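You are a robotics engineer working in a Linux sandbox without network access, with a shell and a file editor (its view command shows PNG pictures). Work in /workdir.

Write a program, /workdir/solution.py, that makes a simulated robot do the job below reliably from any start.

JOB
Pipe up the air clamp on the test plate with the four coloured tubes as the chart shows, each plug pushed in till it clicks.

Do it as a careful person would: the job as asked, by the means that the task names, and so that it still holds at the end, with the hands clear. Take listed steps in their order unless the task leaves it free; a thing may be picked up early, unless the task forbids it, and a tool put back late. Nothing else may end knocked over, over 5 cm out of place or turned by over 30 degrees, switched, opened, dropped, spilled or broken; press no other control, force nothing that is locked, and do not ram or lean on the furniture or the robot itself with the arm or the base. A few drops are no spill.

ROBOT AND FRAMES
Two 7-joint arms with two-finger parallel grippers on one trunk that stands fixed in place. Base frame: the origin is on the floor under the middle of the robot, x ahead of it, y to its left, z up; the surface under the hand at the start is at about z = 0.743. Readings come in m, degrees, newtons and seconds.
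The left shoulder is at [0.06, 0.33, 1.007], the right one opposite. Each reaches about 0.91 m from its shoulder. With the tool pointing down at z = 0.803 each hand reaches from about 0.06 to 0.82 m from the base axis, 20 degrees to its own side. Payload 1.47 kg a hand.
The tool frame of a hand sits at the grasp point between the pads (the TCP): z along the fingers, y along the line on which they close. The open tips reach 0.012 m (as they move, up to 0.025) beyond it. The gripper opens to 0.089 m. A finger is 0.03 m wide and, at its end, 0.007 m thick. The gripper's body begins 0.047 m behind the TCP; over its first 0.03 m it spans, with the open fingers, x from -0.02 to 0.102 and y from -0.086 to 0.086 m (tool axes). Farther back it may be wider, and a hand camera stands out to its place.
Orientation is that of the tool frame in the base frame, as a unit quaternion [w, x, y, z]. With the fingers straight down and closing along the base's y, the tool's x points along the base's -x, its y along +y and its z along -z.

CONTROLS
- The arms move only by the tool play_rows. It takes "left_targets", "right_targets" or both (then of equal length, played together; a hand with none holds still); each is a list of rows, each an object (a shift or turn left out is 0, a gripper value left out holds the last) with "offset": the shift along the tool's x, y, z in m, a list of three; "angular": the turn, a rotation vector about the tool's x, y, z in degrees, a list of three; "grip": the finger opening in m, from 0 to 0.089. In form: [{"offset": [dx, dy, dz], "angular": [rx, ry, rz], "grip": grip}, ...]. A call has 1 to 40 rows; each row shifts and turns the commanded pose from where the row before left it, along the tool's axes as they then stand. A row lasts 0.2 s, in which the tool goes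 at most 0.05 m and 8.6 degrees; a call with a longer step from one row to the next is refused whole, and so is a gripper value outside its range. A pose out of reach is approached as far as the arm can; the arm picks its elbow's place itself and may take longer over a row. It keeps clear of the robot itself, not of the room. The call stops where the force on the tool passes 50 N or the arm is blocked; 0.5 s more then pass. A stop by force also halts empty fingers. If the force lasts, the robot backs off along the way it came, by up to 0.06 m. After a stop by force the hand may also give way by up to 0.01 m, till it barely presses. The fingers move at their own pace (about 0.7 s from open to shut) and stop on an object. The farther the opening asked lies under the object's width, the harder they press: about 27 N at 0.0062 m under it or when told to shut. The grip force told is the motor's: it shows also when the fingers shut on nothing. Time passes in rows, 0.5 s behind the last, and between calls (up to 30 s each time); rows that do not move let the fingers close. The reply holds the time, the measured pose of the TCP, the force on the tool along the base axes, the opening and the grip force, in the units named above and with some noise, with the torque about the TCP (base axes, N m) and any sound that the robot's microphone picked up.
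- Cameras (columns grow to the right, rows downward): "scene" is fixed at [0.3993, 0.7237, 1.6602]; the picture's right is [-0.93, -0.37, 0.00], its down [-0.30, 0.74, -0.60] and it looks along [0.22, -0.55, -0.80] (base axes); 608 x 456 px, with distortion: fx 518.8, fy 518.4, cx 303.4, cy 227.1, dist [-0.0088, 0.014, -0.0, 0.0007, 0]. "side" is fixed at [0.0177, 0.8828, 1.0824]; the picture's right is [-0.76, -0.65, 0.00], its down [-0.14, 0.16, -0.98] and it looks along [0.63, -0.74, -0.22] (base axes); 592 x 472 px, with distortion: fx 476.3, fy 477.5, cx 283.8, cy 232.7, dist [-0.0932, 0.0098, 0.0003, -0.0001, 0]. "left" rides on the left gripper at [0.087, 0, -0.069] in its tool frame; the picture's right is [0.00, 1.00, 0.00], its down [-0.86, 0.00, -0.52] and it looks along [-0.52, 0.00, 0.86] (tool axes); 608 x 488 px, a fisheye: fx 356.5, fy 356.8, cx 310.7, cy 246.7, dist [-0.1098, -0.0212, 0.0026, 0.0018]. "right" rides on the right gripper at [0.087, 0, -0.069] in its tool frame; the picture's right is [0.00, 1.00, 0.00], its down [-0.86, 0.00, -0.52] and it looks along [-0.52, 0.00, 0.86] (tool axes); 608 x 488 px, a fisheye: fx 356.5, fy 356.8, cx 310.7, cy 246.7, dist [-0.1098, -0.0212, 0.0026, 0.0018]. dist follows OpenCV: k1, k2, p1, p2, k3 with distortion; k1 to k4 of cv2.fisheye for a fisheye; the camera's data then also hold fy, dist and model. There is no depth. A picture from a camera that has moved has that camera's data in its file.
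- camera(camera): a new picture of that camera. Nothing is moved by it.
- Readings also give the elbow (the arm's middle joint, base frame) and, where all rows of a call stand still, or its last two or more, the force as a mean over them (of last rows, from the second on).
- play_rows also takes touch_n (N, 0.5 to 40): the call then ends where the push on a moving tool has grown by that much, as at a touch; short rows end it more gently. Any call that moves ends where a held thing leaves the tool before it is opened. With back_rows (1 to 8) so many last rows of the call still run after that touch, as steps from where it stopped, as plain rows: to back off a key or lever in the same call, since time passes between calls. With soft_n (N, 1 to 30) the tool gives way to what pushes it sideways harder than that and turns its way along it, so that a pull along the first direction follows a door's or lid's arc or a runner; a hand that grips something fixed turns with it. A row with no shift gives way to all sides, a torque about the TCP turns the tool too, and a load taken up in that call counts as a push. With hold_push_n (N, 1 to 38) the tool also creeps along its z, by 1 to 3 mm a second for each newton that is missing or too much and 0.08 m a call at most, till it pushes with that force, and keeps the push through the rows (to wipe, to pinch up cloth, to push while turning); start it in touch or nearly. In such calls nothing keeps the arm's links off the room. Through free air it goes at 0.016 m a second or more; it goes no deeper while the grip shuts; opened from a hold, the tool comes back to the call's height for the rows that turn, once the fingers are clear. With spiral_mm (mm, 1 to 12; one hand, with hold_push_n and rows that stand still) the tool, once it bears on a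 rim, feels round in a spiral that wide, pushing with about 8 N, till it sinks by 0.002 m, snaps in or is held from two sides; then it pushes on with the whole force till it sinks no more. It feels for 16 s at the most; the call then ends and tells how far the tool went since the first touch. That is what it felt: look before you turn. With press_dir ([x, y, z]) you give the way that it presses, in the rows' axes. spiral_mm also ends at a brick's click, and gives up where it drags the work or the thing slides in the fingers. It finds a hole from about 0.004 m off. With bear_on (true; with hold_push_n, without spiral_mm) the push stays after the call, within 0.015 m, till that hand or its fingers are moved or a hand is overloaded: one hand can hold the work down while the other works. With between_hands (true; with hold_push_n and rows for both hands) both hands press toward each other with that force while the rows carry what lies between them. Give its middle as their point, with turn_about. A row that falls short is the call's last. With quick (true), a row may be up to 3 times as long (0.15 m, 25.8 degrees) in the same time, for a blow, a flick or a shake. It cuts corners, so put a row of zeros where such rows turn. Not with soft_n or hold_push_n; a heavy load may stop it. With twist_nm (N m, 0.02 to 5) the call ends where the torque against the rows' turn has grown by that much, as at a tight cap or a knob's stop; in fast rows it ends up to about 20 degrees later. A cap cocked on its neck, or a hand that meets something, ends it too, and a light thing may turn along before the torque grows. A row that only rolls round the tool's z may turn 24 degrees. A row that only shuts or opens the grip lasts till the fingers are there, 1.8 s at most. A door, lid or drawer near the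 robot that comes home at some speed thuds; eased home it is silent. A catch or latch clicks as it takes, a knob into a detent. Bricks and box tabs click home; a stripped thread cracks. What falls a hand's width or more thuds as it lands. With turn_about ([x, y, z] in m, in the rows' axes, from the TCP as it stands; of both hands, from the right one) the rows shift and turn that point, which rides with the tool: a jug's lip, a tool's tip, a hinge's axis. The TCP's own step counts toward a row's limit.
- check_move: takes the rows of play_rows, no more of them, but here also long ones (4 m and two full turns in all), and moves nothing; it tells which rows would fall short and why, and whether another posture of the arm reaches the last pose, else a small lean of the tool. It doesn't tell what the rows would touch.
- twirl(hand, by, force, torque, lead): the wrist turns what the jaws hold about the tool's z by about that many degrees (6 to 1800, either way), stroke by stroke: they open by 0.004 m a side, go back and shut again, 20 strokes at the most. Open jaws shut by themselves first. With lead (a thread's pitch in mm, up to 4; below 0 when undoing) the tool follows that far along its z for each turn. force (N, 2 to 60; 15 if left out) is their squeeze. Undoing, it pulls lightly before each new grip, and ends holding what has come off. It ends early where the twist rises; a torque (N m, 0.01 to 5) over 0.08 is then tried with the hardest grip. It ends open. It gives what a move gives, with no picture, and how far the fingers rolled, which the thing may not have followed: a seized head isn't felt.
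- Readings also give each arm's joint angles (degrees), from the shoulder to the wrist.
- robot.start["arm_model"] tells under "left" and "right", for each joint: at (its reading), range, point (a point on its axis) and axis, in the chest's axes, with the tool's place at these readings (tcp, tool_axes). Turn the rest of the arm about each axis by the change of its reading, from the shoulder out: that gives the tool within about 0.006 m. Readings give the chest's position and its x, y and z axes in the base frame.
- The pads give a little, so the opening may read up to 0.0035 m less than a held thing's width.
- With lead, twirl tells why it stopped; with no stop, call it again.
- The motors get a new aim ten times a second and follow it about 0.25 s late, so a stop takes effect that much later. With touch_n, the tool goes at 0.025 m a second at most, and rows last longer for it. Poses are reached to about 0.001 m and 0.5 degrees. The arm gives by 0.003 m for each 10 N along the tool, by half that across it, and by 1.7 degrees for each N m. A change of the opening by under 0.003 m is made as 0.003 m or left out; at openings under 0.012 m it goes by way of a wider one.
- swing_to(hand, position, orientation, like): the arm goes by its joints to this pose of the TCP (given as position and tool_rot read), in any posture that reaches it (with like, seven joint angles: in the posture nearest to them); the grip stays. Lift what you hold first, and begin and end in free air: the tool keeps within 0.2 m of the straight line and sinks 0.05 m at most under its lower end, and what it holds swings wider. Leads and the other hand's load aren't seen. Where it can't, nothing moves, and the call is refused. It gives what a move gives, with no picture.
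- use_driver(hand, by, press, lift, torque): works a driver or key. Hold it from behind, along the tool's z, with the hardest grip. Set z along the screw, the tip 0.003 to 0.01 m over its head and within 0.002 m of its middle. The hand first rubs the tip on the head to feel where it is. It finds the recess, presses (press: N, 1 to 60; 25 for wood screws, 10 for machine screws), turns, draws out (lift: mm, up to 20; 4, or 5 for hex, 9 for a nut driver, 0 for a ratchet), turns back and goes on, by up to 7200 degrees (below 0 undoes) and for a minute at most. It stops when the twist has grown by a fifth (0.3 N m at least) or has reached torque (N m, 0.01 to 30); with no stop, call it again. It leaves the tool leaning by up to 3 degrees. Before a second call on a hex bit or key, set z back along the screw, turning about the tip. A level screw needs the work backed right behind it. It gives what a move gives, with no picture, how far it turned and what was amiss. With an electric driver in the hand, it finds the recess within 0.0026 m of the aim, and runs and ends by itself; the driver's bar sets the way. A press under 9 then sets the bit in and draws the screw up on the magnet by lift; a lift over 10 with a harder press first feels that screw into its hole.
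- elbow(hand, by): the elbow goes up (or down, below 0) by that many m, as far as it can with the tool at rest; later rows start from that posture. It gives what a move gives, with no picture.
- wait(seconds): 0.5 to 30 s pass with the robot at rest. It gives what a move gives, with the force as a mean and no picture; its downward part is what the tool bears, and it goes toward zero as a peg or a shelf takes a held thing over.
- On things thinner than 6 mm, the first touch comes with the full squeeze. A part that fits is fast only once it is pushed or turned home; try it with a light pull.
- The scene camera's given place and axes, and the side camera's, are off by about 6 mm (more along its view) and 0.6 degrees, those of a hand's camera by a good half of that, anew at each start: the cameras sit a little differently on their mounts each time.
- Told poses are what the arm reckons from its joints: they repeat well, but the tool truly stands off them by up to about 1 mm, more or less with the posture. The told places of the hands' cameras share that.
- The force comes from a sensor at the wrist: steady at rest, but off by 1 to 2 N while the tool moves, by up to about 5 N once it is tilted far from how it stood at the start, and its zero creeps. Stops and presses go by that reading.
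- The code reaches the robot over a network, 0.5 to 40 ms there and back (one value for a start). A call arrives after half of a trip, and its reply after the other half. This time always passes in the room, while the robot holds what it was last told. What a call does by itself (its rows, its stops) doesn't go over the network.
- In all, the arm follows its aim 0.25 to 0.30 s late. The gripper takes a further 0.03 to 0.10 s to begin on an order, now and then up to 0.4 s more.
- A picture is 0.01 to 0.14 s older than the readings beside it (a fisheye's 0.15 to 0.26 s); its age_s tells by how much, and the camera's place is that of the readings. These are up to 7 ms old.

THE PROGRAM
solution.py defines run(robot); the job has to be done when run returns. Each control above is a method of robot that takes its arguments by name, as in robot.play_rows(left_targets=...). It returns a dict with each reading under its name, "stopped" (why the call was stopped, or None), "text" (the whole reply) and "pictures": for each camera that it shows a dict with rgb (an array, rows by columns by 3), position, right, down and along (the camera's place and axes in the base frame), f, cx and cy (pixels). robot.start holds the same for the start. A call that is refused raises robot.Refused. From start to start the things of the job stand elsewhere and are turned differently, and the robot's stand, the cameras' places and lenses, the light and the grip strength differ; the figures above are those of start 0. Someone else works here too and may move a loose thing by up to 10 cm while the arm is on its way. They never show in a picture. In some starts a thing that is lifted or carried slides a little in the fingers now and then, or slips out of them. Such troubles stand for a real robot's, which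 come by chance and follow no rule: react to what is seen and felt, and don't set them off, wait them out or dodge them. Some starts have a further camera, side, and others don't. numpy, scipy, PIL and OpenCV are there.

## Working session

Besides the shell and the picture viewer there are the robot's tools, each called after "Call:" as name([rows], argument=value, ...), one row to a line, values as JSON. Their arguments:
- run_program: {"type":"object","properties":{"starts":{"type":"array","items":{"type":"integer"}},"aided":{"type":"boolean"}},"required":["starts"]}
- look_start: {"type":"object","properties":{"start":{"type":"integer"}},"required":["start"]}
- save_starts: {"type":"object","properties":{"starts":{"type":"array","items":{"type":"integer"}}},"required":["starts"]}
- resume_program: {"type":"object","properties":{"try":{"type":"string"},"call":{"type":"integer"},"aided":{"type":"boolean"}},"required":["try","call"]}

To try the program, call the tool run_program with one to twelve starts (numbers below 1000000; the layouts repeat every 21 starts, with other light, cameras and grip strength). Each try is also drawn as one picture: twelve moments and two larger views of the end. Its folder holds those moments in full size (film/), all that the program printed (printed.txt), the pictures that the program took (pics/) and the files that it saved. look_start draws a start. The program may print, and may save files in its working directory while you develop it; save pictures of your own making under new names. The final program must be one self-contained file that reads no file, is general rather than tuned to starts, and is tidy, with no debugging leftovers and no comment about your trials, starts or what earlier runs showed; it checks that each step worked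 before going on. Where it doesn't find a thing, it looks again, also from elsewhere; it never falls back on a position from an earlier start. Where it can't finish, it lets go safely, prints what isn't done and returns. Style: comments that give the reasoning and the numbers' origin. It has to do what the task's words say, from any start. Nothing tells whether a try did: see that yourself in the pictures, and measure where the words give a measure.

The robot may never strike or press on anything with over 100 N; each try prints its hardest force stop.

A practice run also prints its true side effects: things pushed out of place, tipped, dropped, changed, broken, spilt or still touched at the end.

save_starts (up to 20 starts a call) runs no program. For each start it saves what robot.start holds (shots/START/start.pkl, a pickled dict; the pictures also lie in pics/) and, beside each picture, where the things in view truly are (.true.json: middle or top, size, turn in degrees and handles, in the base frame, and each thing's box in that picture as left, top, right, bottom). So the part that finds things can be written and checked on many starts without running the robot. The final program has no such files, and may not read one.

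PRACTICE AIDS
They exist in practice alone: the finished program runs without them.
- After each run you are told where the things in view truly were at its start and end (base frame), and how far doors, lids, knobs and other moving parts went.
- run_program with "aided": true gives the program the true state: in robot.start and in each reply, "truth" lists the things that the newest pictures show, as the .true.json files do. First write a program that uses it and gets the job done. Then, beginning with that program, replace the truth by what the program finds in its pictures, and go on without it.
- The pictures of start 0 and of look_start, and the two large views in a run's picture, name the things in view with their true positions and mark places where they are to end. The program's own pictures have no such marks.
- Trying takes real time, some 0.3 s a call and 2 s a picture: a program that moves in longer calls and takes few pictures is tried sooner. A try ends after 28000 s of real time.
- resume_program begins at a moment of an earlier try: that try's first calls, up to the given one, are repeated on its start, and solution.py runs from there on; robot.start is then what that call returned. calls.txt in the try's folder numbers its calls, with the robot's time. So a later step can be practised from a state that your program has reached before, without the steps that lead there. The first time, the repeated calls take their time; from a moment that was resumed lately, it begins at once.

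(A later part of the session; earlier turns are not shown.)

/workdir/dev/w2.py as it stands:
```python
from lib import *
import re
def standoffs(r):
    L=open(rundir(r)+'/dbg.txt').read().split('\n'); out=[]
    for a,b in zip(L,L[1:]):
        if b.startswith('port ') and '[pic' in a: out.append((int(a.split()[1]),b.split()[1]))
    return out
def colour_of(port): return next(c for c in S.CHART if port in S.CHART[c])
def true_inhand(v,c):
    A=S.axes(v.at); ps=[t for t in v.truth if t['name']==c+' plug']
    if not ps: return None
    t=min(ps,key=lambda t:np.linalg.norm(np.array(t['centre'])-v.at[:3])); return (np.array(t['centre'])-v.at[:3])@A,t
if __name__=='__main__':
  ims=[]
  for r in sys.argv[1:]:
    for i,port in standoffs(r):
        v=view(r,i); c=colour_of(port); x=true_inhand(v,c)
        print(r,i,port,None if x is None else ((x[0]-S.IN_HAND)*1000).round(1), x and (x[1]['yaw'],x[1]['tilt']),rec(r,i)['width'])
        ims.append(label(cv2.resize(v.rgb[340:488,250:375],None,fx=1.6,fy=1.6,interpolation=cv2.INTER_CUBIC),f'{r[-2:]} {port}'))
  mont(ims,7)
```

```bash
cd /workdir; cat src/p8*.py; cat dev/build.sh dev/hook.py dev/lib.py dev/sub.py; ls dev runs
```

```text
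# ---------------------------------------------------------------- the job
class Step:
    """One thing to do: take a hold with a hand, and carry it along the path that route(hold) gives."""

    def __init__(self, hand, hold, route=None, port=None, raking=None):
        self.hand, self.hold, self.route, self.port, self.raking = hand, hold, route, port, raking


class Job:
    def __init__(self, robot):
        self.rig = Rig(robot)
        self.plugged = set()        # ports that have their plug
        self.unsure = set()         # those of them whose plug has not been heard to click, or may have popped
        self.failures = []          # (hand, hold) of the steps that went wrong
        self.shifts = dict.fromkeys(CHART, 0)
        self.plate = self.casts = None

    # ------------------------------------------------------------ looking
    def look_from(self, paths):
        views = self.rig.look_from(paths)
        for view in views:
            read_colours(view, self.plate, self.casts[view.hand])
        return views

    def over(self, hand, to):
        """The way to a pose over the fixtures: up, across and down."""
        now = self.rig.at(hand)
        high = [moved(at, UP * max(TRAVEL_Z - at[2], 0.0)) for at in (now, to)]
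        return [eased(hand, at, -WRIST_SLACK) for at in high] + [to]

    def set_out(self, hand, to):
        """Take a hand to a pose, and the other one out of its way."""
        idle = next(other for other in HANDS if other != hand)
        parked = pose([0.40, 0.53 * SIDE[idle], 1.08], *self.rig.at(idle)[3:])
        self.rig.unwind(hand)
        self.rig.go({hand: self.over(hand, to), idle: self.over(idle, eased(idle, parked, 30.0))}, grip=OPEN, rest=2)

    def overview(self, again):
        """Look down on the bench with both hands; each time that it is again, from other places too."""
        places = [(-0.10, 0.20), (-0.19, 0.36), (-0.20, 0.15), (-0.02, 0.30)]
        views = []
        for u, v in places[:1] + [places[1 + k % 3] for k in range(min(again, 3))]:
            wanted = {hand: pose(self.plate.to_base([u, s * v, 0.25]), self.plate.yaw, -8.0) for hand, s in SIDE.items()}
            views += self.look_from({hand: self.over(hand, eased(hand, self.rig.wound(hand, at), 12.0))
                                     for hand, at in wanted.items()})
        seen = Overview(views, self.plate, self.plugged)
        if self.rig.heard("pop"):
            self.unsure |= self.plugged
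        gone = {port for name in CHART for port in CHART[name] if port in self.plugged
                and not self.looks_plugged(seen, name, port)}
        if gone:
            print("no plug is seen any more in", sorted(gone))
            self.plugged -= gone
            self.unsure -= gone
            seen = Overview(views, self.plate, self.plugged)
        return seen

    def looks_plugged(self, seen, name, port):
        """The back of the sleeve and the tube's first bit show before the port, at its height."""
        line = self.plate.port(port) - np.outer(np.arange(0.018, 0.038, 0.002), self.plate.axes[0])
        return colour_at(seen.nearest(line[-1]), name, line, "past_hand").mean() > 0.6

    # ------------------------------------------------------------ choosing
    def raised(self):
        return [name for name in CHART if self.plugged & set(CHART[name])]

    def second_route(self, hand, first, second):
        def route(plug):
            paths = windings(hand, second_path(self.plate, plug, first, second))
            if not paths:
                return np.inf, None
            inserted = moved(paths[0][-1], (STAND_OFF + 0.012) * self.plate.axes[0])
            return strain(hand, np.vstack([paths[0], inserted])), paths[0]
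        return route

    def first_route(self, hand, port, angle):
        def route(plug):
            grasp = self.rig.wound(hand, grasp_pose(plug))
            path, short = first_path(self.plate, hand, grasp, plug.colour, port, angle)
            inserted = moved(path[-1], (STAND_OFF + 0.012) * self.plate.axes[0])
            cost = strain(hand, np.vstack([grasp, path, inserted])) + abs(path[-1, 3] - grasp[3]) / 900.0
            return cost + short / 0.04 if short < 0.06 else np.inf, np.vstack([grasp, path])
        return route

    def shift_route(self, hand, change, lift):
        """Lift a tube by a spot, and put it down turned and moved as change(spot) says."""
        def route(spot):
            best = np.inf, None
            for flip in (0.0, 180.0):
                point, turn = change(spot)
                start = moved(grasp_pose(spot), 0.0) + [0.0, 0.0, 0.0, flip, 0.0, 0.0]
                end = pose([*point[:2], self.plate.floor(point) + FINGERTIP + 0.012], start[3] + turn)
                for path in windings(hand, np.array([start, moved(start, UP * 0.04), end])):
                    high = [eased(hand, moved(path[k], UP * lift), -WRIST_SLACK) for k in (0, 2)]
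                    path = np.array([*path[:2], *high, moved(path[2], UP * 0.04), path[2]])
                    cost = strain(hand, path) + abs(path[0, 3] - self.rig.at(hand)[3]) / 900.0
                    if cost < best[0] and fits(self.plate, path[0]):
                        best = cost, path
            return best
        return route

    def tails(self, name, first, second):
        """The angles at which the tail may be laid so that a hand can finish the tube, with their costs."""
        options = []
        for angle, cost in tail_angles(name):
            free = tail_end(self.plate, name, first, angle)
            cost += min(self.second_route(hand, first, second)(free)[0] for hand in HANDS)
            cost += 0.4 * (angle * (PORT_V[second] - PORT_V[first]) < 0.0)      # the longer way round
            if cost < np.inf:
                options.append((angle, cost))
        return options

    def plug_steps(self, seen, plug):
        """The ways to bring this plug to a port, with their costs."""
        if not fits(self.plate, grasp_pose(plug)) or in_the_way(seen.views, plug, self.raised()):
            return []
        steps = []
        for hand, (port, other) in itertools.product(HANDS, itertools.permutations(CHART[plug.colour])):
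            if port in self.plugged or stretch(hand, grasp_pose(plug)) > REACH:
                continue
            if other in self.plugged:
                routes = [(self.second_route(hand, other, port), 0.0)]
            else:
                routes = [(self.first_route(hand, port, angle), cost) for angle, cost in self.tails(plug.colour, port, other)]
            steps += [(cost + route(plug)[0] + self.bad_luck(hand, plug), Step(hand, plug, route, port))
                      for route, cost in routes]
        return [step for step in steps if step[0] < np.inf]

    def shift_steps(self, seen, name):
        """The ways to lay a tube so that one of its plugs can be brought to a port, with their costs."""
        plate, span = self.plate, SPAN[name]
        spots = seen.spots[name]
        if len(spots) < 3:
            return []
        points = np.array([spot.point for spot in seen.spots[name]])
        taken = [port for port in CHART[name] if port in self.plugged]
        moves = []
        if taken:       # swing the tail about its port, by a spot that lies on the plate or the bench
            pivot = before_port(plate, taken[0], 0.009)
            other = next(port for port in CHART[name] if port != taken[0])
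            ranked = [(abs(np.linalg.norm(spot.point - pivot) - 0.7 * span) / 0.1, spot) for spot in spots
                      if 0.14 < np.linalg.norm(spot.point - pivot) < span - 0.06]
            for angle, cost in self.tails(name, taken[0], other):
                def swing(spot, way=plate.yaw + 180.0 - angle):
                    reach = np.linalg.norm((spot.point - pivot)[:2]) - 0.015
                    along = spot.yaw + 180.0 * (spot.axis @ (spot.point - pivot) < 0.0)
                    return pivot + reach * heading(way), wrap(way - along)
                end = tail_end(plate, name, taken[0], angle)
                moves.append((cost + 2.0 * in_the_way(seen.views, end, self.raised()), swing, 0.08))
        else:           # lay the loose tube along the plate, by a spot near its middle
            ends = max(itertools.combinations([*points, *(plug.point for plug in seen.plugs[name])], 2),
                       key=lambda pair: np.linalg.norm(pair[0] - pair[1]))
            middle, turn = (ends[0] + ends[1]) / 2.0, (plate.yaw - bearing(ends[0] - ends[1])) % 180.0 - 90.0
            ranked = [(np.linalg.norm(spot.point - middle) / 0.1, spot) for spot in spots]
            for u, v in itertools.product((-0.11, -0.165, -0.255), np.arange(-0.25, 0.26, 0.1)):
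                place = plate.to_base([u, v, 0.0])
                place[2] = plate.floor(place) + PLUG_R
                plugs = [Hold(name, place + s * span / 2.0 * plate.axes[1], plate.yaw + s * 90.0) for s in (1, -1)]
                costs = [cost for plug in plugs for cost, _ in self.plug_steps(seen, plug)]
                if costs and np.linalg.norm(place - middle) > 0.05:
                    line = place + np.outer(np.linspace(-0.55, 0.55, 80) * span, plate.axes[1])
                    crowded = any(colour_at(seen.nearest(place), other, line + du * plate.axes[0]).max() > 0.8
                                  for other in CHART if other != name for du in (-0.02, 0.0, 0.02))

                    def lay(spot, place=place):
                        return place + Rotation.from_euler("z", turn, degrees=True).apply(spot.point - middle), turn
                    moves.append((min(costs) + crowded + 0.3 * (u < PLATE[0]) + abs(v) / 2.0, lay, 0.6 * span))
        free = ((cost, spot) for cost, spot in sorted(ranked, key=lambda entry: entry[0])
                if any(fits(plate, grasp_pose(spot) + [0.0, 0.0, 0.0, flip, 0.0, 0.0]) for flip in (0.0, 180.0))
                and not in_the_way(seen.views, spot, self.raised()))
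        steps = []
        for (spot_cost, spot), (move_cost, change, lift), hand in itertools.product(
                itertools.islice(free, 6), sorted(moves, key=lambda move: move[0])[:6], HANDS):
            route = self.shift_route(hand, change, lift)
            steps.append((spot_cost + move_cost + route(spot)[0] + self.bad_luck(hand, spot), Step(hand, spot, route)))
        return [step for step in steps if step[0] < np.inf]

    def rake_steps(self, seen, name):
        """The ways to rake a tube away from the fixtures, with their costs.  Near its middle it moves as a whole."""
        plate, steps = self.plate, []
        for spot, side in itertools.product(seen.spots[name], (1.0, -1.0)):
            if plate.to_plate(spot.point)[0] > -0.075 and abs(spot.axis @ plate.axes[0]) < 0.7:
                path = rake_path(plate, spot, side)
                if path is not None:
                    swept = spot.point + skin(np.array([-0.11, 0.025, -0.025, 0.025, 0.0, 0.0]), 0.002) @ plate.axes
                    cost = sum(3.0 * (colour_at(seen.views, other, swept).max() > 0.8) for other in CHART if other != name)
                    cost += np.linalg.norm(spot.point - np.mean([other.point for other in seen.spots[name]], 0)) / 0.1
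                    steps += [(cost + strain(hand, wound) + self.bad_luck(hand, spot), Step(hand, spot, raking=wound))
                              for hand in HANDS for wound in windings(hand, path)]
        return [step for step in steps if step[0] < np.inf]

    def bad_luck(self, hand, hold):
        """What has failed at this place before is tried later than other ways."""
        return sum(1.5 + 0.5 * (hand == before) for before, other in self.failures
                   if other.colour == hold.colour and np.linalg.norm(other.point - hold.point) < 0.03)

    def choose(self, seen):
        """The cheapest step.  A begun tube is finished first.  Then come those near the ports, which the
        finished loops would cage in, and one that lies on top goes before the one beneath it.  A tube is
        only shifted where none of its plugs can be used as it lies."""
        def delay(name):
            depth = np.median([-self.plate.to_plate(spot.point)[0] for spot in seen.spots[name]] or [1.0])
            return -3.0 if name in self.raised() else min(depth, 0.18) / 0.05 + 1.5 * seen.covered[name]

        steps = []
        for name in sorted(seen.plugs, key=delay):
            if steps and delay(name) > min(cost for cost, _ in steps):
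                break
            options = [step for plug in seen.plugs[name] for step in self.plug_steps(seen, plug)]
            for more in (self.shift_steps, self.rake_steps):
                if not options or min(cost for cost, _ in options) > 3.0:
                    options += [(cost + 0.3 + 1.5 * self.shifts[name], step) for cost, step in more(seen, name)]
            steps += [(delay(name) + cost, step) for cost, step in options]
        return min(steps, key=lambda entry: entry[0])[1] if steps else None

    # ------------------------------------------------------------ taking hold
    def close_look(self, step):
        """Look at the hold from beside it and from over it.  Gives it as it lies now, and its path."""
        rig, plate, hand, hold = self.rig, self.plate, step.hand, step.hold

        def find(view, near, within):
            flat = Map(view, plate)
            found = (flat.plugs if near.is_plug else flat.spots)(near.colour, near.point, within)
            if not near.is_plug:
                return min(found, key=lambda spot: np.linalg.norm(spot.point - near.point), default=None)
            return next((guess for guess in found if lying_plug(view, guess, plate).quality > 0.62), None)

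        def path_for(hold):
            if hold is None:
                raise Trouble(f"the {step.hold} is not there")
            path = step.route(hold)[1] if step.route(hold)[0] < np.inf else None
            if path is None or not fits(plate, path[0]):
                raise Trouble(f"the {hold} cannot be taken as it lies")
            return path

        # Seen from 0.11 to one side, the hold's height and slope show; the side nearer the arm is easier.
        grasp = path_for(hold)[0]
        sides = [pose([*(hold.point + s * 0.11 * heading(grasp[3] + 90.0))[:2], TRAVEL_Z - 0.02], grasp[3]) for s in (1, -1)]
        beside = eased(hand, min(sides, key=lambda at: stretch(hand, at) + plate.to_plate(at[:3])[0]), -10.0)
        self.set_out(hand, beside)
        views = [rig.look(hand)]
        read_colours(views[0], plate, self.casts[hand])
        first = find(views[0], hold, 0.13)      # someone may have moved it by 0.1
        grasp = path_for(first and (lying_plug(views[0], first, plate) if hold.is_plug else first))[0]
        hover = moved(grasp, UP * HOVER)
        views += self.look_from({hand: [eased(hand, moved(hover, UP * 0.11), -WRIST_SLACK), hover]})
        hold = find(views[1], first, 0.05)
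        if hold and hold.is_plug:
            hold = plug_from(views, [first, hold], plate)
            if hold.quality < 0.68:
                raise Trouble(f"the two looks at the {step.hold} disagree")
        elif hold:
            hold.point = views[1].on_plane(views[1].project(hold.point), UP * (plate.floor(hold.point) + TUBE_R), UP)
        path = path_for(hold)
        if in_the_way(views, hold, self.raised()):
            raise Trouble(f"another tube is too near the {hold}")
        return hold, path

    def check_grip(self, hand, hold):
        width = 2.0 * (PLUG_R if hold.is_plug else TUBE_R)
        if not width - 0.0035 < self.rig.width(hand) < width + 0.002:
            raise Trouble(f"the {hold.colour} {'plug' if hold.is_plug else 'tube'} is not in the fingers")

    def take(self, hand, hold, grasp):
        """Go down till the fingertips feel the bench, or a little past the grasp where nothing is under it."""
        rig = self.rig
        rig.go({hand: [moved(grasp, UP * 0.02)]}, step=0.02)
        rig.settle(hand, moved(grasp, UP * 0.012))
        reply = rig.play({hand: [moved(grasp, UP * -0.003)]}, step=0.0015, touch_n=2.5)
        if not reply["stopped"]:
            rig.play({hand: [grasp]})
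        elif rig.at(hand)[2] > grasp[2] + 0.003:
            raise Trouble(f"the fingers came down on something beside the {hold}")
        rig.grip(hand, 0.0)
        self.check_grip(hand, hold)
        at = rig.at(hand)
        return (hold.point - at[:3]) @ axes(at) * [1.0, 0.0, 1.0]

    def rake(self, step):
        rig, hand, (down, out) = self.rig, step.hand, step.raking
        self.set_out(hand, moved(down, UP * 0.14))
        rig.grip(hand, 0.0)
        rig.go({hand: [moved(down, UP * 0.02)]}, step=0.02)
        rig.settle(hand, moved(down, UP * 0.012))
        rig.play({hand: [moved(down, UP * -0.005)]}, step=0.0015, touch_n=2.5)
        above = rig.at(hand)[2] - down[2]
        if above > 0.003:
            raise Trouble(f"the fingers came down on something beside the {step.hold}")
        self.shifts[step.hold.colour] += 1
        rig.play({hand: [moved(at, UP * (above + 0.001)) for at in (down, out)]}, step=0.005, touch_n=8.0)
        rig.go({hand: [moved(rig.at(hand), UP * 0.08)]}, step=0.02)
        rig.grip(hand, OPEN)

    def let_go(self, hand):
        """Put down what the hand holds, clear of the fixtures, then open it and lift it."""
        rig, plate = self.rig, self.plate
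        at = rig.at(hand)
        if 0.002 < rig.width(hand) < 0.018 and at[2] > plate.floor(at[:3]) + 0.04:
            u = plate.to_plate(at[:3])[0]
            at = moved(at, (np.clip(u, -0.27, -0.09) - u) * plate.axes[0])
            down = pose([*at[:2], plate.floor(at[:3]) + FINGERTIP + 0.01], at[3], TILT)
            if not rig.play({hand: [at, moved(down, UP * min(at[2] - down[2], 0.04))]}, step=0.03)["stopped"]:
                rig.play({hand: [down]}, step=0.005, touch_n=3.0)
        rig.grip(hand, OPEN)
        at = rig.at(hand)
        if at[2] < TRAVEL_Z - 0.1:
            rig.play({hand: [moved(at, UP * 0.06 - 0.008 * plate.axes[0])]}, step=0.02)

    # ------------------------------------------------------------ plugging in
    def push(self, hand, tip, force):
        """Push along the ports' axis, feeling round for the bore.  Tells whether a plug clicked."""
        rig = self.rig
        rig.heard("snap")
        rig.call("play_rows", **{hand + "_targets": [{}] * 3}, hold_push_n=force, spiral_mm=5.0,
                 press_dir=(self.plate.axes[0] @ axes(rig.at(hand))).tolist(), turn_about=tip.tolist())
        return rig.heard("snap")

    def insert(self, hand, hold, port, in_hand):
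        """From the stand-off: line the plug up with the port as the hand's camera shows it, and push it in."""
        rig, plate, inward = self.rig, self.plate, self.plate.axes[0]
        view = rig.look(hand)
        read_colours(view, plate, self.casts[hand])
        pixel = see_port(view, plate.port(port), plate.yaw, 0.005)
        hole = plate.port(port) if pixel is None else view.on_plane(pixel, plate.port(port), inward)
        print("port", port, pixel, (hole - plate.port(port)).round(4), (in_hand - IN_HAND).round(4))
        yaw = view.at[3] + wrap(plate.yaw - view.at[3])
        ready = holding(hole - (TIP + 0.004) * inward, yaw, TILT, in_hand)
        tip = in_hand + TIP * inward @ axes(ready)
        for force in (22.0, 25.0, 25.0):
            rig.play({hand: [ready]}, step=0.008)
            rig.settle(hand, ready)
            clicked = self.push(hand, tip, force)
            at = rig.at(hand)
            depth = (at[:3] + axes(at) @ tip - hole) @ inward
            print("inserted", port, clicked, round(depth, 4))
            if clicked:
                break
        if not clicked and depth < 0.006:
            rig.play({hand: [moved(ready, -STAND_OFF * inward)]}, step=0.01)
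            raise Trouble(f"the {hold.colour} plug did not go into {port}")
        self.plugged.add(port)
        if not clicked:
            self.unsure.add(port)
        rig.grip(hand, OPEN)
        rig.go({hand: [moved(ready, UP * 0.03), moved(ready, UP * 0.07 - 0.03 * inward)]}, step=0.015)

    def carry_out(self, step, guarded):
        rig, hand = self.rig, step.hand
        hold, path = self.close_look(step)
        print("hold", hold, round(hold.yaw), round(hold.pitch), round(hold.quality, 2))
        in_hand = self.take(hand, hold, path[0])
        # A tube that runs under another or between the fixtures could snag: 5 N is half of what pulls a plug out.
        rig.go({hand: path[1:2]}, step=0.015)
        if guarded and rig.play({hand: path[2:3]}, touch_n=5.0)["stopped"]:
            rig.play({hand: path[1:2]}, step=0.03)
            raise Trouble(f"the {hold.colour} tube caught on something or slipped")
        rig.go({hand: path[2:]}, step=0.03, turn=7.0, rest=2)
        self.check_grip(hand, hold)
        if step.port:
            self.insert(hand, hold, step.port, in_hand)
        else:
            self.shifts[hold.colour] += 1
            self.let_go(hand)

    def work(self):
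        self.plate, self.casts = survey(self.rig)
        again = 0
        for _ in range(30):
            seen = self.overview(again)
            if len(self.plugged) == len(PORT_V):
                return
            step = self.choose(seen)
            if step is None:
                again += 1
                if again > 3:
                    raise Trouble("no tube that is left can be seen and reached")
                continue
            again, name = 0, step.hold.colour
            print(f"{step.hand} hand: {step.hold} to {step.port or 'a better place'}")
            near_fixtures = any(self.plate.to_plate(spot.point)[0] > -0.012 for spot in seen.spots[name])
            try:
                if step.route:
                    self.carry_out(step, name not in self.raised() and (seen.covered[name] or near_fixtures))
                else:
                    self.rake(step)
            except Trouble as trouble:
                print("  that failed:", trouble)
                self.failures.append((step.hand, step.hold))
                self.let_go(step.hand)


def run(robot):
    job = Job(robot)
    try:
        job.work()
    except Trouble as trouble:
        print("stopped:", trouble)
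    missing = sorted(set(PORT_V) - job.plugged | job.unsure)
    print(f"not done: no plug has clicked into {missing}" if missing else "done: all eight plugs clicked in")
#!/bin/bash
cd /workdir
if [ "$1" = final ]; then cat src/p*.py > solution.py; else cat src/p*.py dev/hook.py $1 > solution.py; fi
python3 -m py_compile solution.py && wc -l solution.py


# ---- development logging
import pickle as _pk
_LOG=[]; _TAG=['']
_F=open('dbg.txt','w',buffering=1)
def print(*a,**k):
    _F.write(' '.join(map(str,a))+'\n')

_look=Rig.look
def _look2(self,hand):
    v=_look(self,hand)
    pic=dict(self.now['pictures'][hand]); 
    _pk.dump(dict(hand=hand,pic=pic,at=v.at,mount=self.mounts[hand],tag=_TAG[0],truth=self.now.get('truth'),t=self.now.get('t'),width=self.now[hand+'_width']),open('v%03d.pkl'%len(_LOG),'wb'))
    print('   [pic %d %s %s t=%.1f]'%(len(_LOG),hand,_TAG[0],self.now.get('t',0)))
    _LOG.append(1)
    return v
Rig.look=_look2
_call=Rig.call
def _call2(self,tool,**a):
    r=_call(self,tool,**a)
    if tool not in('camera','check_move'):
        hs=[h for h in HANDS if h+'_targets' in a or a.get('hand')==h]
        ex=[l for l in r['text'].split('\n') if not l.startswith(('t:','left_','right_','chest','left joints allow','right joints allow','stops so far','stopped in','truth'))]
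        print('   t%.1f %s'%(r.get('t',0),tool[:4]),*['%s %s w%.4f F%s J%s'%(h[0],np.r_[self.at(h)[:3].round(4),self.at(h)[3:].round(1)].tolist(),self.now[h+'_width'],self.now[h+'_wrist_force'],[round(j) for j in self.now[h+'_joint angles']]) for h in hs],(r['stopped'] or '')[:80],str(ex)[:300] if ex else '')
    return r
Rig.call=_call2
np.set_printoptions(suppress=True,precision=4,linewidth=200)
_survey=survey
def survey(rig):
    plate,casts=_survey(rig)
    _pk.dump((plate.origin,plate.yaw,rig.mounts),open('plate.pkl','wb')); _pk.dump(casts,open('casts.pkl','wb'))
    print('plate',plate.origin,plate.yaw)
    return plate,casts
_run=run
def run(robot):
    import traceback,builtins
    try: _run(robot)
    except Exception:
        print(traceback.format_exc())
    builtins.print(''.join(l for l in open('dbg.txt') if not l.startswith(('   ','port ','hold ','left hand','right hand','plate')) and ' True ' not in l)[-1000:])
import sys,glob,json,pickle,os,types,numpy as np,cv2
np.set_printoptions(suppress=True,precision=4,linewidth=170)
def source(): return ''.join(open(f).read() for f in sorted(glob.glob('/workdir/src/p*.py')))
S=types.ModuleType('S'); open('/tmp/_sol.py','w').write(source()); exec(compile(source(),'/tmp/_sol.py','exec'),S.__dict__)
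def load(s): return pickle.load(open(f'/workdir/shots/{s}/start.pkl','rb'))
def mont(ims,cols,name='/workdir/view/z.png'):
    h=max(i.shape[0] for i in ims); w=max(i.shape[1] for i in ims)
    rows=(len(ims)+cols-1)//cols
    M=np.zeros((h*rows,w*cols,3),np.uint8)
    for k,i in enumerate(ims):
        M[(k//cols)*h:(k//cols)*h+i.shape[0],(k%cols)*w:(k%cols)*w+i.shape[1]]=i
    cv2.imwrite(name,M[:,:,::-1])
def label(im,t,sc=0.7):
    im=np.ascontiguousarray(im).copy(); cv2.putText(im,str(t),(5,20),0,sc,(255,0,255),2 if sc>0.5 else 1); return im
def rundir(run):
    g=sorted(glob.glob(f'/workdir/runs/{run}')) or sorted(glob.glob(f'/workdir/runs/*_start{run}')); return g[-1]
def rec(run,i): return pickle.load(open(f'{rundir(run)}/v{i:03d}.pkl','rb'))
def nrec(run): return len(glob.glob(rundir(run)+'/v*.pkl'))
def platef(run):
    o,y,m=pickle.load(open(rundir(run)+'/plate.pkl','rb')); return S.Plate(o,y),m
def view(run,i):
    e=rec(run,i); v=S.View(e['hand'],e['pic'],e['at'],e['width'],platef(run)[1][e['hand']]); T=e['truth']; v.truth=(T['things'] if isinstance(T,dict) else T) or []; v.tag=e['tag']; return v
def overlay(v,p,k=4,half=0.04):
    c=v.project(p.point); n=int(half*v.focal[0]/np.linalg.norm(p.point-v.place)); k=150/n
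    M=np.array([[k,0,150-k*c[0]],[0,k,150-k*c[1]]]); im=cv2.warpAffine(v.rgb,M,(300,300),flags=cv2.INTER_CUBIC)
    px=(np.mgrid[0:300,0:300][::-1].reshape(2,-1).T-150)/k+c
    for part in (S.STUB,S.SLEEVE,S.COLLAR,S.STEM):
        d=S.outline_distance(v,px,p.point,p.axis,part).reshape(300,300); im[abs(d)*k<0.5]=(255,0,255)
    return im
import glob
def F(k): return glob.glob(f'/workdir/src/p{k}_*.py')[0]
def sub(k,a,b):
    f=F(k); s=open(f).read(); assert s.count(a)==1,(f,a,s.count(a)); open(f,'w').write(s.replace(a,b))
def between(k,a,b,new):
    f=F(k); s=open(f).read(); i=s.index(a); j=s.index(b,i) if b else len(s); open(f,'w').write(s[:i]+new+s[j:])
dev:
base.py
build.sh
e1.py
e2.py
e3.py
e4.py
e5.py
e6.py
e7.py
e8.py
e9.py
exp_common.py
hook.py
lib.py
mont.py
show.py
steps.sh
sub.py
t1.py
t2.py
t3.py
t4.py
t5.py
t6.py
truths.py
u1.py
u2.py
u3.py
u4.py
u5.py
u6.py
u7.py
vlog.py
w1.py
w2.py
w3.py
w4.py
w5.py
w6.py
x1.py
x2.py
x3.py
z1.py

runs:
003_start0
004_start0
005_start0
006_start0
007_start0
007_start21
008_start0
009_start0
010_start42
010_start57
011_start43
011_start44
011_start46
011_start47
011_start50
011_start51
011_start52
011_start53
011_start56
011_start58
011_start59
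011_start62
012_start43
012_start44
012_start50
013_start44
014_start42
014_start46
014_start51
014_start57
014_start58
014_start59
```

```bash
cd /workdir; cat dev/e9.py dev/steps.sh dev/w3.py; ls runs/014_start46; cat runs/014_start46/calls.txt | head -150
```

```text
import builtins
def run(robot):
    rig=Rig(robot); h='right'; inward=np.array([1.0,0,0])
    def show(tag,r):
        T=rig.now['truth']; T=T['things'] if isinstance(T,dict) else T
        builtins.print(tag,rig.now['t'],rig.at(h).round(4),rig.now[h+'_wrist_force'],rig.now[h+'_ft_torque'],rig.width(h),rig.now[h+'_grasp_force'],(r['stopped'] or '')[:70],[l for l in r['text'].split('\n') if 'heard' in l or 'since' in l],[(t['centre'],t['tilt']) for t in T if t['name']=='blue plug' and t['centre'][1]<0.05])
    ready=rig.at(h)
    show('start',{'stopped':None,'text':''})
    # plain rows
    r=rig.play({h:[moved(ready,0.024*inward)]},step=0.0007,touch_n=24.0); show('plain',r)
    r=rig.call('wait',seconds=0.5); show('wait',r)
    r=rig.play({h:[ready]},step=0.002); show('back',r)
    rig.settle(h,ready)
    A=axes(rig.at(h))
    r=rig.call('play_rows',right_targets=[{}]*3,hold_push_n=22.0,spiral_mm=5.0,press_dir=(inward@A).tolist(),turn_about=(IN_HAND+TIP*inward@A).tolist()); show('about',r)
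    r=rig.play({h:[ready]},step=0.002); show('back',r)
    rig.settle(h,ready)
    A=axes(rig.at(h))
    r=rig.call('play_rows',right_targets=[{}]*3,hold_push_n=22.0,spiral_mm=5.0,press_dir=(inward@A).tolist()); show('spiral',r)
    r=rig.play({h:[moved(rig.at(h),0.010*inward)]},step=0.0005,touch_n=25.0); show('more',r)
    r=rig.call('wait',seconds=0.5); show('wait',r)
    r=rig.play({h:[moved(rig.at(h),-0.006*inward)]},step=0.0005,touch_n=30.0); show('ease',r)
#!/bin/bash
# steps.sh RUN [maxlines]
awk '/\[pic /{p=$2} /heard: (pop|thud)|passed|blocked|leaves|left the|slip|out of reach/&&/^   t/{print "      !" substr($0,4,420)} !/^   /&&!/^port |^hold /{print p, substr($0,1,130)}' /workdir/runs/$1/dbg.txt | head -${2:-60}
from w2 import *
ims=[]
for r in sys.argv[1:]:
    L=open(rundir(r)+'/dbg.txt').read().split('\n')
    for i,port in standoffs(r):
        v=view(r,i); c=colour_of(port); x=true_inhand(v,c)
        k=next(k for k,l in enumerate(L) if l.startswith(f'   [pic {i-1} ')); 
        for l in L[k+1:]:
            m=re.search(r'(\[[^]]*\]) w([0-9.]+)',l)
            if m and float(m[2])<0.02: break
        at=np.array(eval(m[1])); h=view(r,i-1); h.at=at; g=true_inhand(h,c)
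        k=next(k for k,l in enumerate(L) if l.startswith(f'   [pic {i} ')); est=np.array(L[k+1].split('[')[-1].strip(']').split(),float)*1000
        res=''
        for l in L[k+2:]:
            if '[pic' in l: break
            if l.startswith('inserted'): res+=l.split()[2][0]
        if x is None or g is None: print(r,i,port,'no truth'); continue
        print(r[-2:],i,port.ljust(4),v.hand[0],'tilt%.0f'%at[4],g[1]['tilt'],'est',est[::2].round(1),'true',((g[0]-S.IN_HAND)*1000)[::2].round(1),'port',((x[0]-S.IN_HAND)*1000).round(1),x[1]['tilt'],'w%.1f'%(rec(r,i)['width']*1000),res)
calls.txt
casts.pkl
dbg.txt
film
film.png
pics
plate.pkl
printed.txt
solution.py
v000.pkl
v001.pkl
v002.pkl
v003.pkl
v004.pkl
v005.pkl
v006.pkl
v007.pkl
v008.pkl
v009.pkl
v010.pkl
v011.pkl
v012.pkl
v013.pkl
v014.pkl
v015.pkl
v016.pkl
v017.pkl
v018.pkl
v019.pkl
v020.pkl
v021.pkl
v022.pkl
v023.pkl
v024.pkl
v025.pkl
v026.pkl
v027.pkl
v028.pkl
v029.pkl
v030.pkl
v031.pkl
v032.pkl
v033.pkl
v034.pkl
v035.pkl
v036.pkl
v037.pkl
v038.pkl
v039.pkl
v040.pkl
v041.pkl
v042.pkl
v043.pkl
v044.pkl
v045.pkl
v046.pkl
v047.pkl
v048.pkl
v049.pkl
v050.pkl
v051.pkl
v052.pkl
v053.pkl
v054.pkl
v055.pkl
v056.pkl
v057.pkl
v058.pkl
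v059.pkl
1 1.6 s play_rows
2 1.6 s camera
3 1.6 s camera
4 3.2 s play_rows
5 3.2 s camera
6 3.2 s camera
7 5.4 s play_rows
8 5.4 s camera
9 5.4 s camera
10 7.4 s play_rows
11 7.4 s camera
12 7.4 s camera
13 10.3 s play_rows
14 10.3 s camera
15 10.3 s camera
16 17.2 s play_rows
17 17.2 s camera
18 19.5 s play_rows
19 19.5 s camera
20 20.8 s play_rows
21 21.5 s play_rows
22 22.2 s play_rows
23 23.0 s play_rows
24 25.7 s play_rows
25 26.4 s play_rows
26 27.4 s play_rows
27 28.5 s play_rows
28 39.3 s play_rows
29 48.0 s play_rows
30 49.9 s play_rows
31 49.9 s camera
32 51.3 s play_rows
33 54.4 s play_rows
34 55.4 s play_rows
35 57.4 s play_rows
36 60.6 s play_rows
37 60.6 s camera
38 60.6 s camera
39 66.9 s play_rows
40 66.9 s camera
41 69.2 s play_rows
42 69.2 s camera
43 70.5 s play_rows
44 71.2 s play_rows
45 71.9 s play_rows
46 72.7 s play_rows
47 75.2 s play_rows
48 76.1 s play_rows
49 77.8 s play_rows
50 84.8 s play_rows
51 84.8 s camera
52 86.2 s play_rows
53 86.9 s play_rows
54 87.6 s play_rows
55 88.4 s play_rows
56 91.9 s play_rows
57 92.9 s play_rows
58 94.8 s play_rows
59 97.9 s play_rows
60 98.0 s camera
61 98.0 s camera
62 110.1 s play_rows
63 111.0 s play_rows
64 112.7 s play_rows
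65 113.5 s play_rows
66 114.2 s play_rows
67 114.9 s play_rows
68 117.4 s play_rows
69 119.8 s play_rows
70 121.1 s play_rows
71 122.2 s play_rows
72 125.8 s play_rows
73 125.8 s camera
74 125.8 s camera
75 131.8 s swing_to
76 139.1 s play_rows
77 139.1 s camera
78 141.4 s play_rows
79 141.4 s camera
80 142.7 s play_rows
81 143.4 s play_rows
82 146.3 s play_rows
83 147.5 s play_rows
84 148.6 s play_rows
85 157.1 s play_rows
86 160.5 s play_rows
87 160.5 s camera
88 161.8 s play_rows
89 165.6 s play_rows
90 166.5 s play_rows
91 168.6 s play_rows
92 171.7 s play_rows
93 171.7 s camera
94 171.8 s camera
95 177.7 s play_rows
96 177.7 s camera
97 180.7 s play_rows
98 180.8 s camera
99 182.5 s play_rows
100 183.2 s play_rows
101 185.6 s play_rows
102 186.5 s play_rows
103 187.6 s play_rows
104 191.3 s play_rows
105 192.3 s play_rows
106 193.6 s play_rows
107 198.5 s play_rows
108 198.6 s camera
109 198.6 s camera
110 203.2 s play_rows
111 203.2 s camera
112 205.5 s play_rows
113 205.5 s camera
114 206.8 s play_rows
115 207.5 s play_rows
116 208.3 s play_rows
117 209.0 s play_rows
118 211.7 s play_rows
119 212.7 s play_rows
120 214.4 s play_rows
121 219.3 s play_rows
122 219.3 s camera
123 220.7 s play_rows
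124 231.6 s play_rows
125 232.5 s play_rows
126 233.2 s play_rows
127 234.0 s play_rows
128 234.7 s play_rows
129 237.8 s play_rows
130 239.5 s play_rows
131 240.2 s play_rows
132 240.9 s play_rows
133 242.4 s play_rows
134 254.4 s play_rows
135 255.4 s play_rows
136 257.5 s play_rows
137 260.6 s play_rows
138 260.6 s camera
139 260.6 s camera
140 268.5 s play_rows
141 268.5 s camera
142 270.8 s play_rows
143 270.8 s camera
144 272.1 s play_rows
145 272.8 s play_rows
146 273.5 s play_rows
147 274.3 s play_rows
148 277.2 s play_rows
149 278.1 s play_rows
150 279.2 s play_rows
```

```bash
cd /workdir; grep -n -B12 -A6 "inserted NOSE" runs/014_start46/dbg.txt | cut -c1-420 | head -70
```

```text
132-   t206.8 play r [0.4734, -0.3198, 0.7912, 255.6, 11.7, 0.1] w0.0258 F[-0.6, -0.8, 0.1] J[-2, 10, 7, 136, -20, 39, -54]  
133-   t207.5 play r [0.4739, -0.321, 0.7819, 255.0, 11.7, 0.1] w0.0258 F[-0.5, -0.5, 0.1] J[-2, 12, 7, 136, -21, 38, -53]  
134-   t208.3 play r [0.4737, -0.3199, 0.7832, 255.6, 11.7, 0.1] w0.0258 F[-0.7, -0.3, -0.1] J[-2, 12, 7, 137, -21, 38, -53]  
135-   t209.0 play r [0.473, -0.321, 0.7819, 255.0, 11.7, 0.1] w0.0258 F[-0.6, -0.4, 0.2] J[-2, 12, 7, 137, -21, 38, -53]  
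136-   t211.7 play r [0.4734, -0.3199, 0.7689, 255.6, 11.6, -0.0] w0.0258 F[-1.0, -0.2, 1.1] J[-2, 14, 7, 136, -22, 36, -52] stopped in row 10 (right hand): the force on the tool changed by as much as was  
137-   t212.7 play r [0.4735, -0.3199, 0.769, 255.6, 11.6, -0.0] w0.0129 F[-0.8, -0.7, 0.3] J[-2, 14, 7, 136, -22, 36, -52]  
138-   t214.4 play r [0.4796, -0.3107, 0.8476, 255.7, 10.3, -0.4] w0.0129 F[-0.8, -0.8, -0.2] J[-2, 4, 9, 133, -14, 48, -60]  
139-   t219.3 play r [0.6459, -0.3206, 0.8113, 359.5, 10.3, 0.4] w0.0129 F[-0.3, -0.1, 0.0] J[-19, 29, 21, 110, -18, 33, -166]  
140-   [pic 33 right  t=219.3]
141-port NOSE [311.7215 395.5427] [0.     0.0004 0.0038] [-0.0008  0.     -0.0015]
142-   t220.7 play r [0.6709, -0.3197, 0.8147, 360.0, 10.0, -0.2] w0.0129 F[-0.6, 0.2, 0.2] J[-18, 33, 21, 103, -19, 37, -166]  
143-   t231.6 play r [0.6843, -0.3196, 0.8146, 359.6, 9.2, -0.8] w0.0129 F[-1.4, -0.4, 0.2] J[-16, 36, 20, 98, -20, 40, -166] stopped in row 3 (right hand): it sank and bears again, or is held from two side ['the right tool went since the first touch: [0.005, 0.0006, 0.0002]']
144:inserted NOSE False 0.0092
145-   t232.5 play r [0.6714, -0.3191, 0.815, 359.9, 9.8, -0.2] w0.0129 F[-0.4, -0.5, 0.6] J[-18, 33, 21, 103, -19, 37, -166]  
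146-   t233.2 play r [0.6703, -0.3196, 0.8137, 359.8, 10.3, 0.0] w0.0129 F[-0.3, -0.3, 0.5] J[-18, 33, 21, 104, -19, 36, -166]  
147-   t234.0 play r [0.6716, -0.3199, 0.814, 359.9, 9.8, 0.4] w0.0129 F[-0.3, -0.2, -0.2] J[-18, 33, 22, 103, -19, 37, -167]  
148-   t234.7 play r [0.6697, -0.3195, 0.8137, 360.1, 10.0, -0.2] w0.0129 F[-0.5, -0.3, 0.4] J[-18, 33, 21, 104, -20, 37, -166]  
149-   t237.8 play r [0.6823, -0.3197, 0.8163, 359.9, 8.5, -0.3] w0.0129 F[-1.3, -0.6, -0.4] J[-17, 36, 21, 98, -19, 41, -167] stopped in row 3 (right hand): it sank and bears again, or is held from two side ['the right tool went since the first touch: [0.0062, -0.0001, 0.0023]']
150:inserted NOSE False 0.007
151-   t239.5 play r [0.6713, -0.3191, 0.8142, 359.8, 9.6, -0.2] w0.0129 F[-0.5, 0.0, 0.2] J[-18, 33, 21, 103, -20, 37, -166]  
152-   t240.2 play r [0.6708, -0.3205, 0.8134, 360.2, 10.2, -0.1] w0.0129 F[-0.4, -0.1, 0.2] J[-18, 33, 22, 104, -20, 36, -166]  
153-   t240.9 play r [0.6717, -0.3196, 0.8145, 359.6, 10.1, 0.4] w0.0129 F[-0.3, -0.3, 0.2] J[-19, 33, 22, 103, -19, 37, -166]  
154-   t242.4 play r [0.6699, -0.3194, 0.8151, 360.1, 10.2, -0.1] w0.0129 F[-0.2, -0.2, -0.2] J[-18, 33, 22, 104, -20, 36, -166]  
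155-   t254.4 play r [0.6832, -0.3198, 0.8163, 359.9, 8.7, -0.3] w0.0129 F[-1.7, -0.9, 0.9] J[-18, 36, 22, 98, -20, 41, -166] stopped in row 3 (right hand): it sank and bears again, or is held from two side ['the right tool went since the first touch: [0.0041, 0.0001, 0.0009]']
156:inserted NOSE False 0.0079
157-   t255.4 play r [0.6834, -0.3199, 0.8156, 359.9, 8.7, -0.3] w0.0255 F[-0.4, -0.5, 0.5] J[-18, 36, 22, 98, -20, 41, -166]  
158-   t257.5 play r [0.6412, -0.3196, 0.8852, 359.8, 9.6, -0.2] w0.0255 F[-0.8, -0.4, 0.5] J[-23, 22, 26, 108, -14, 43, -169]  
159-   t260.6 play l [0.6118, 0.199, 1.0405, 0.0, -8.3, 0.0] w0.0255 F[-1.0, 0.5, 0.7] J[-3, 28, 23, 68, -8, 94, -162] r [0.6098, -0.2014, 1.0406, 360.2, -7.8, 0.1] w0.0255 F[-0.4, -0.9, 0.5] J[-9, 28, 31, 69, -12, 93, -160]  
160-   [pic 34 left  t=260.6]
161-   [pic 35 right  t=260.6]
162-left hand: green plug at [0.521 0.43  0.752] to B
```

```bash
cd /workdir; cat runs/013_start44/printed.txt | cut -c1-330; for r in runs/012_* runs/014_*; do echo $r $(grep '^plate' $r/dbg.txt); grep '^port' $r/dbg.txt | sed 's/\[[0-9. ]*\] \[/[/' | awk '{printf "%s ", $0; print ""}' | cut -c6-60 | tr '\n' ';' | cut -c1-500; echo; done | cut -c1-420
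```

```text
start 100.6 [  0.6194   0.0008   0.8112 360.1354   9.6413  -0.2415] [0.3, -0.5, -0.1] [0.02, 0.05, 0.02] 0.0128 27.5  [] [([0.634, 0.0, 0.788], 88)]
plain 106.0 [  0.6266   0.0012   0.813  360.0367   9.0609  -0.4626] [-1.2, -0.7, 1.5] [-0.05, 0.02, -0.01] 0.0128 28.3 stopped in row 24 (right hand): the force on the tool changed by as mu [] [([0.641, 0.0, 0.79], 90)]
wait 107.1 [  0.6264   0.0011   0.8124 360.02     9.8699  -0.2318] [-0.7, -0.9, 2.0] [0.04, -0.02, 0.01] 0.0128 28.2  [] [([0.641, 0.0, 0.79], 91)]
back 108.4 [  0.6199   0.0003   0.8105 360.02     9.8699  -0.2318] [0.3, -0.4, -0.3] [0.02, 0.04, 0.02] 0.0128 28.2  [] [([0.634, -0.001, 0.788], 91)]
about 114.3 [  0.6385   0.0005   0.8133 360.4693   7.7952  -0.1468] [-0.9, -0.8, 0.8] [0.02, 0.02, 0.0] 0.0128 28.0 stopped in row 3 (right hand): it sank and bears again, or is held fro ['the right tool went since the first touch: [0.0099, -0.0001, 0.0012]', 'heard: snap'] [([0.652, 0.0, 0.79], 90)]
back 116.9 [  0.6195   0.0007   0.8101 360.2518   9.8694  -0.2518] [0.9, -0.5, -0.3] [0.03, 0.13, 0.02] 0.0128 27.7  ['heard: pop'] [([0.634, 0.0, 0.787], 92)]
spiral 122.2 [  0.6398   0.0014   0.8137 359.9513   5.5023  -1.3741] [-0.3, 0.1, -0.8] [0.04, 0.11, 0.02] 0.0128 27.3 stopped in row 3 (right hand): it sank and bears again, or is held fro ['the right tool went since the first touch: [0.011, 0.0004, 0.0016]', 'heard: snap'] [([0.652, 0.0, 0.79], 90)]
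more 126.9 [  0.6408   0.0017   0.8135 359.9532   4.2429  -1.8334] [-21.6, -6.6, 6.7] [-0.14, 0.33, -0.14] 0.0128 27.9  [] [([0.652, 0.0, 0.79], 90)]
wait 128.0 [  0.6408   0.0017   0.8135 359.9532   4.2429  -1.8334] [-21.4, -6.5, 6.6] [-0.14, 0.34, -0.14] 0.0128 28.1  [] [([0.652, 0.0, 0.79], 90)]
ease 131.1 [  0.6405   0.0015   0.8132 359.9494   4.93    -1.4889] [-7.3, -1.4, 1.7] [-0.02, 0.23, -0.01] 0.0128 28.2  [] [([0.652, 0.0, 0.79], 91)]
runs/012_start43 plate [0.6587 0.0014 0.7896] -0.07069867093028462
OUT [ 0.      0.0005 -0.0001] ;P [-0.     -0.0002 -0.0005] ;B [-0.     -0.0001 -0.0003] ;REAR [-0.     -0.0003 -0.0002] ;G None [0. 0. 0.] ;M [-0.     -0.0002  0.0002] ;

runs/012_start44 plate [ 0.6592 -0.0493 0.79 ] 0.09213068506017058
OUT [ 0.     -0.0001  0.0002] ;P [ 0.     -0.0003  0.0001] ;B [ 0.     -0.0009  0.0001] ;REAR [ 0.     -0.0012 -0.0006] ;G [-0.      0.     -0.0002] ;M [ 0.     -0.0002  0.0004] ;

runs/012_start50 plate [0.6608 0.0489 0.7891] 0.08365430085611114
P None [0. 0. 0.] ;OUT [ 0.     -0.0006 -0.0001] ;B None [0. 0. 0.] ;REAR [-0.      0.0013 -0.0002] ;A [-0.      0.0015  0.0001] ;NOSE [-0.      0.0014  0.    ] ;G None [0. 0. 0.] ;M [ 0.     -0.0008  0.0003] ;

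runs/014_start42 plate [0.7095 0.0506 0.7906] -0.31039940090882995
B [0.     0.0009 0.0006] [-0.0005 -0.     -0.0006] ;REAR [ 0.      0.001  -0.0001] [ 0.0004 -0.     -0.0006;A [ 0.      0.0009 -0.0007] [-0.0007 -0.     -0.0002] ;NOSE [0.     0.0008 0.0004] [ 0.     -0.     -0.0004] ;P [0.     0.0007 0.002 ] [-0.0004  0.     -0.003 ] ;OUT [0.     0.001  0.0019] [-0.0006 -0.      0.0004] ;G [0.     0.0011 0.0017] [ 0.0001  0.     -0.    ] ;M [0.     0.0014 0.0011] [-0.0003  0.     -0

runs/014_start46 plate [ 0.7108 -0.001 0.7902] -0.09437489804712938
P [-0.     -0.0005  0.0005] [ 0.0002  0.     -0.0005] ;OUT [-0.     -0.0011  0.0011] [-0.      0.     -0.0002];A [0.     0.0011 0.004 ] [-0.0001 -0.     -0.002 ] ;NOSE [0.     0.0004 0.0038] [-0.0008  0.     -0.0015] ;B [-0.     -0.0005  0.0006] [-0.0002 -0.     -0.0016] ;REAR [-0.     -0.0001  0.0035] [-0.0001  0.      0.0002;G [0.     0.0001 0.0004] [ 0.0002  0.     -0.0007] ;M [-0.     -0.0009  0.0001] [ 0.0003 -0

runs/014_start51 plate [ 0.7109 -0.1498 0.7884] 0.1958958516507192
A [-0.      0.0009  0.0002] [0.0002 0.     0.0014] ;NOSE [-0.      0.0013 -0.0005] [-0.0001 -0.      0.0013;OUT [-0.      0.     -0.0004] [-0.0002  0.     -0.0007];P [-0.      0.0014  0.0008] [-0.0003 -0.     -0.0009] ;B [-0.      0.0012 -0.0001] [0.0006 0.     0.0021] ;REAR [-0.      0.0012 -0.0003] [ 0.0002 -0.     -0.0001;G [-0.      0.0008  0.0013] [0.0009 0.     0.0021] ;M [ 0.     -0.0004  0.0005] [ 0.0004 -0. 

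runs/014_start57 plate [ 0.66 -0.1511 0.7899] 0.11621381451185239
B [-0.      0.0003  0.0002] [-0.0008  0.     -0.0013] ;REAR [-0.      0.0004 -0.0003] [ 0.0001  0.     -0.0016;OUT [-0.      0.0004  0.0002] [-0.0006 -0.      0.0006];P [-0.      0.0005  0.0002] [-0.0007 -0.     -0.0009] ;G [-0.      0.0005  0.0009] [-0.     -0.     -0.0013] ;M [ 0.     -0.0002  0.0011] [-0.001   0.     -0.0009] ;

runs/014_start58 plate [0.712 0.0003 0.7901] -0.0491718975356416
P None [-0.0012  0.     -0.0019] ;OUT [-0.     -0.0002 -0.    ] [ 0.0007 -0.      0.0021];G [-0.     -0.0001  0.0001] [-0.0006  0.     -0.0001] ;M [-0.     -0.0001  0.0002] [ 0.0006  0.     -0.0018] ;

runs/014_start59 plate [ 0.71 -0.049 0.7906] -0.09642399203120008
P [ 0.      0.0004 -0.001 ] [-0.0003  0.     -0.0008] ;OUT [ 0.      0.0011 -0.0005] [ 0.0005 -0.     -0.0023];G [0.     0.0008 0.    ] [-0.0001 -0.     -0.0007] ;M [ 0.      0.0008 -0.0007] [-0.0002 -0.      0.0003] ;M [ 0.      0.0011 -0.0003] [ 0.     -0.      0.0005] ;
```

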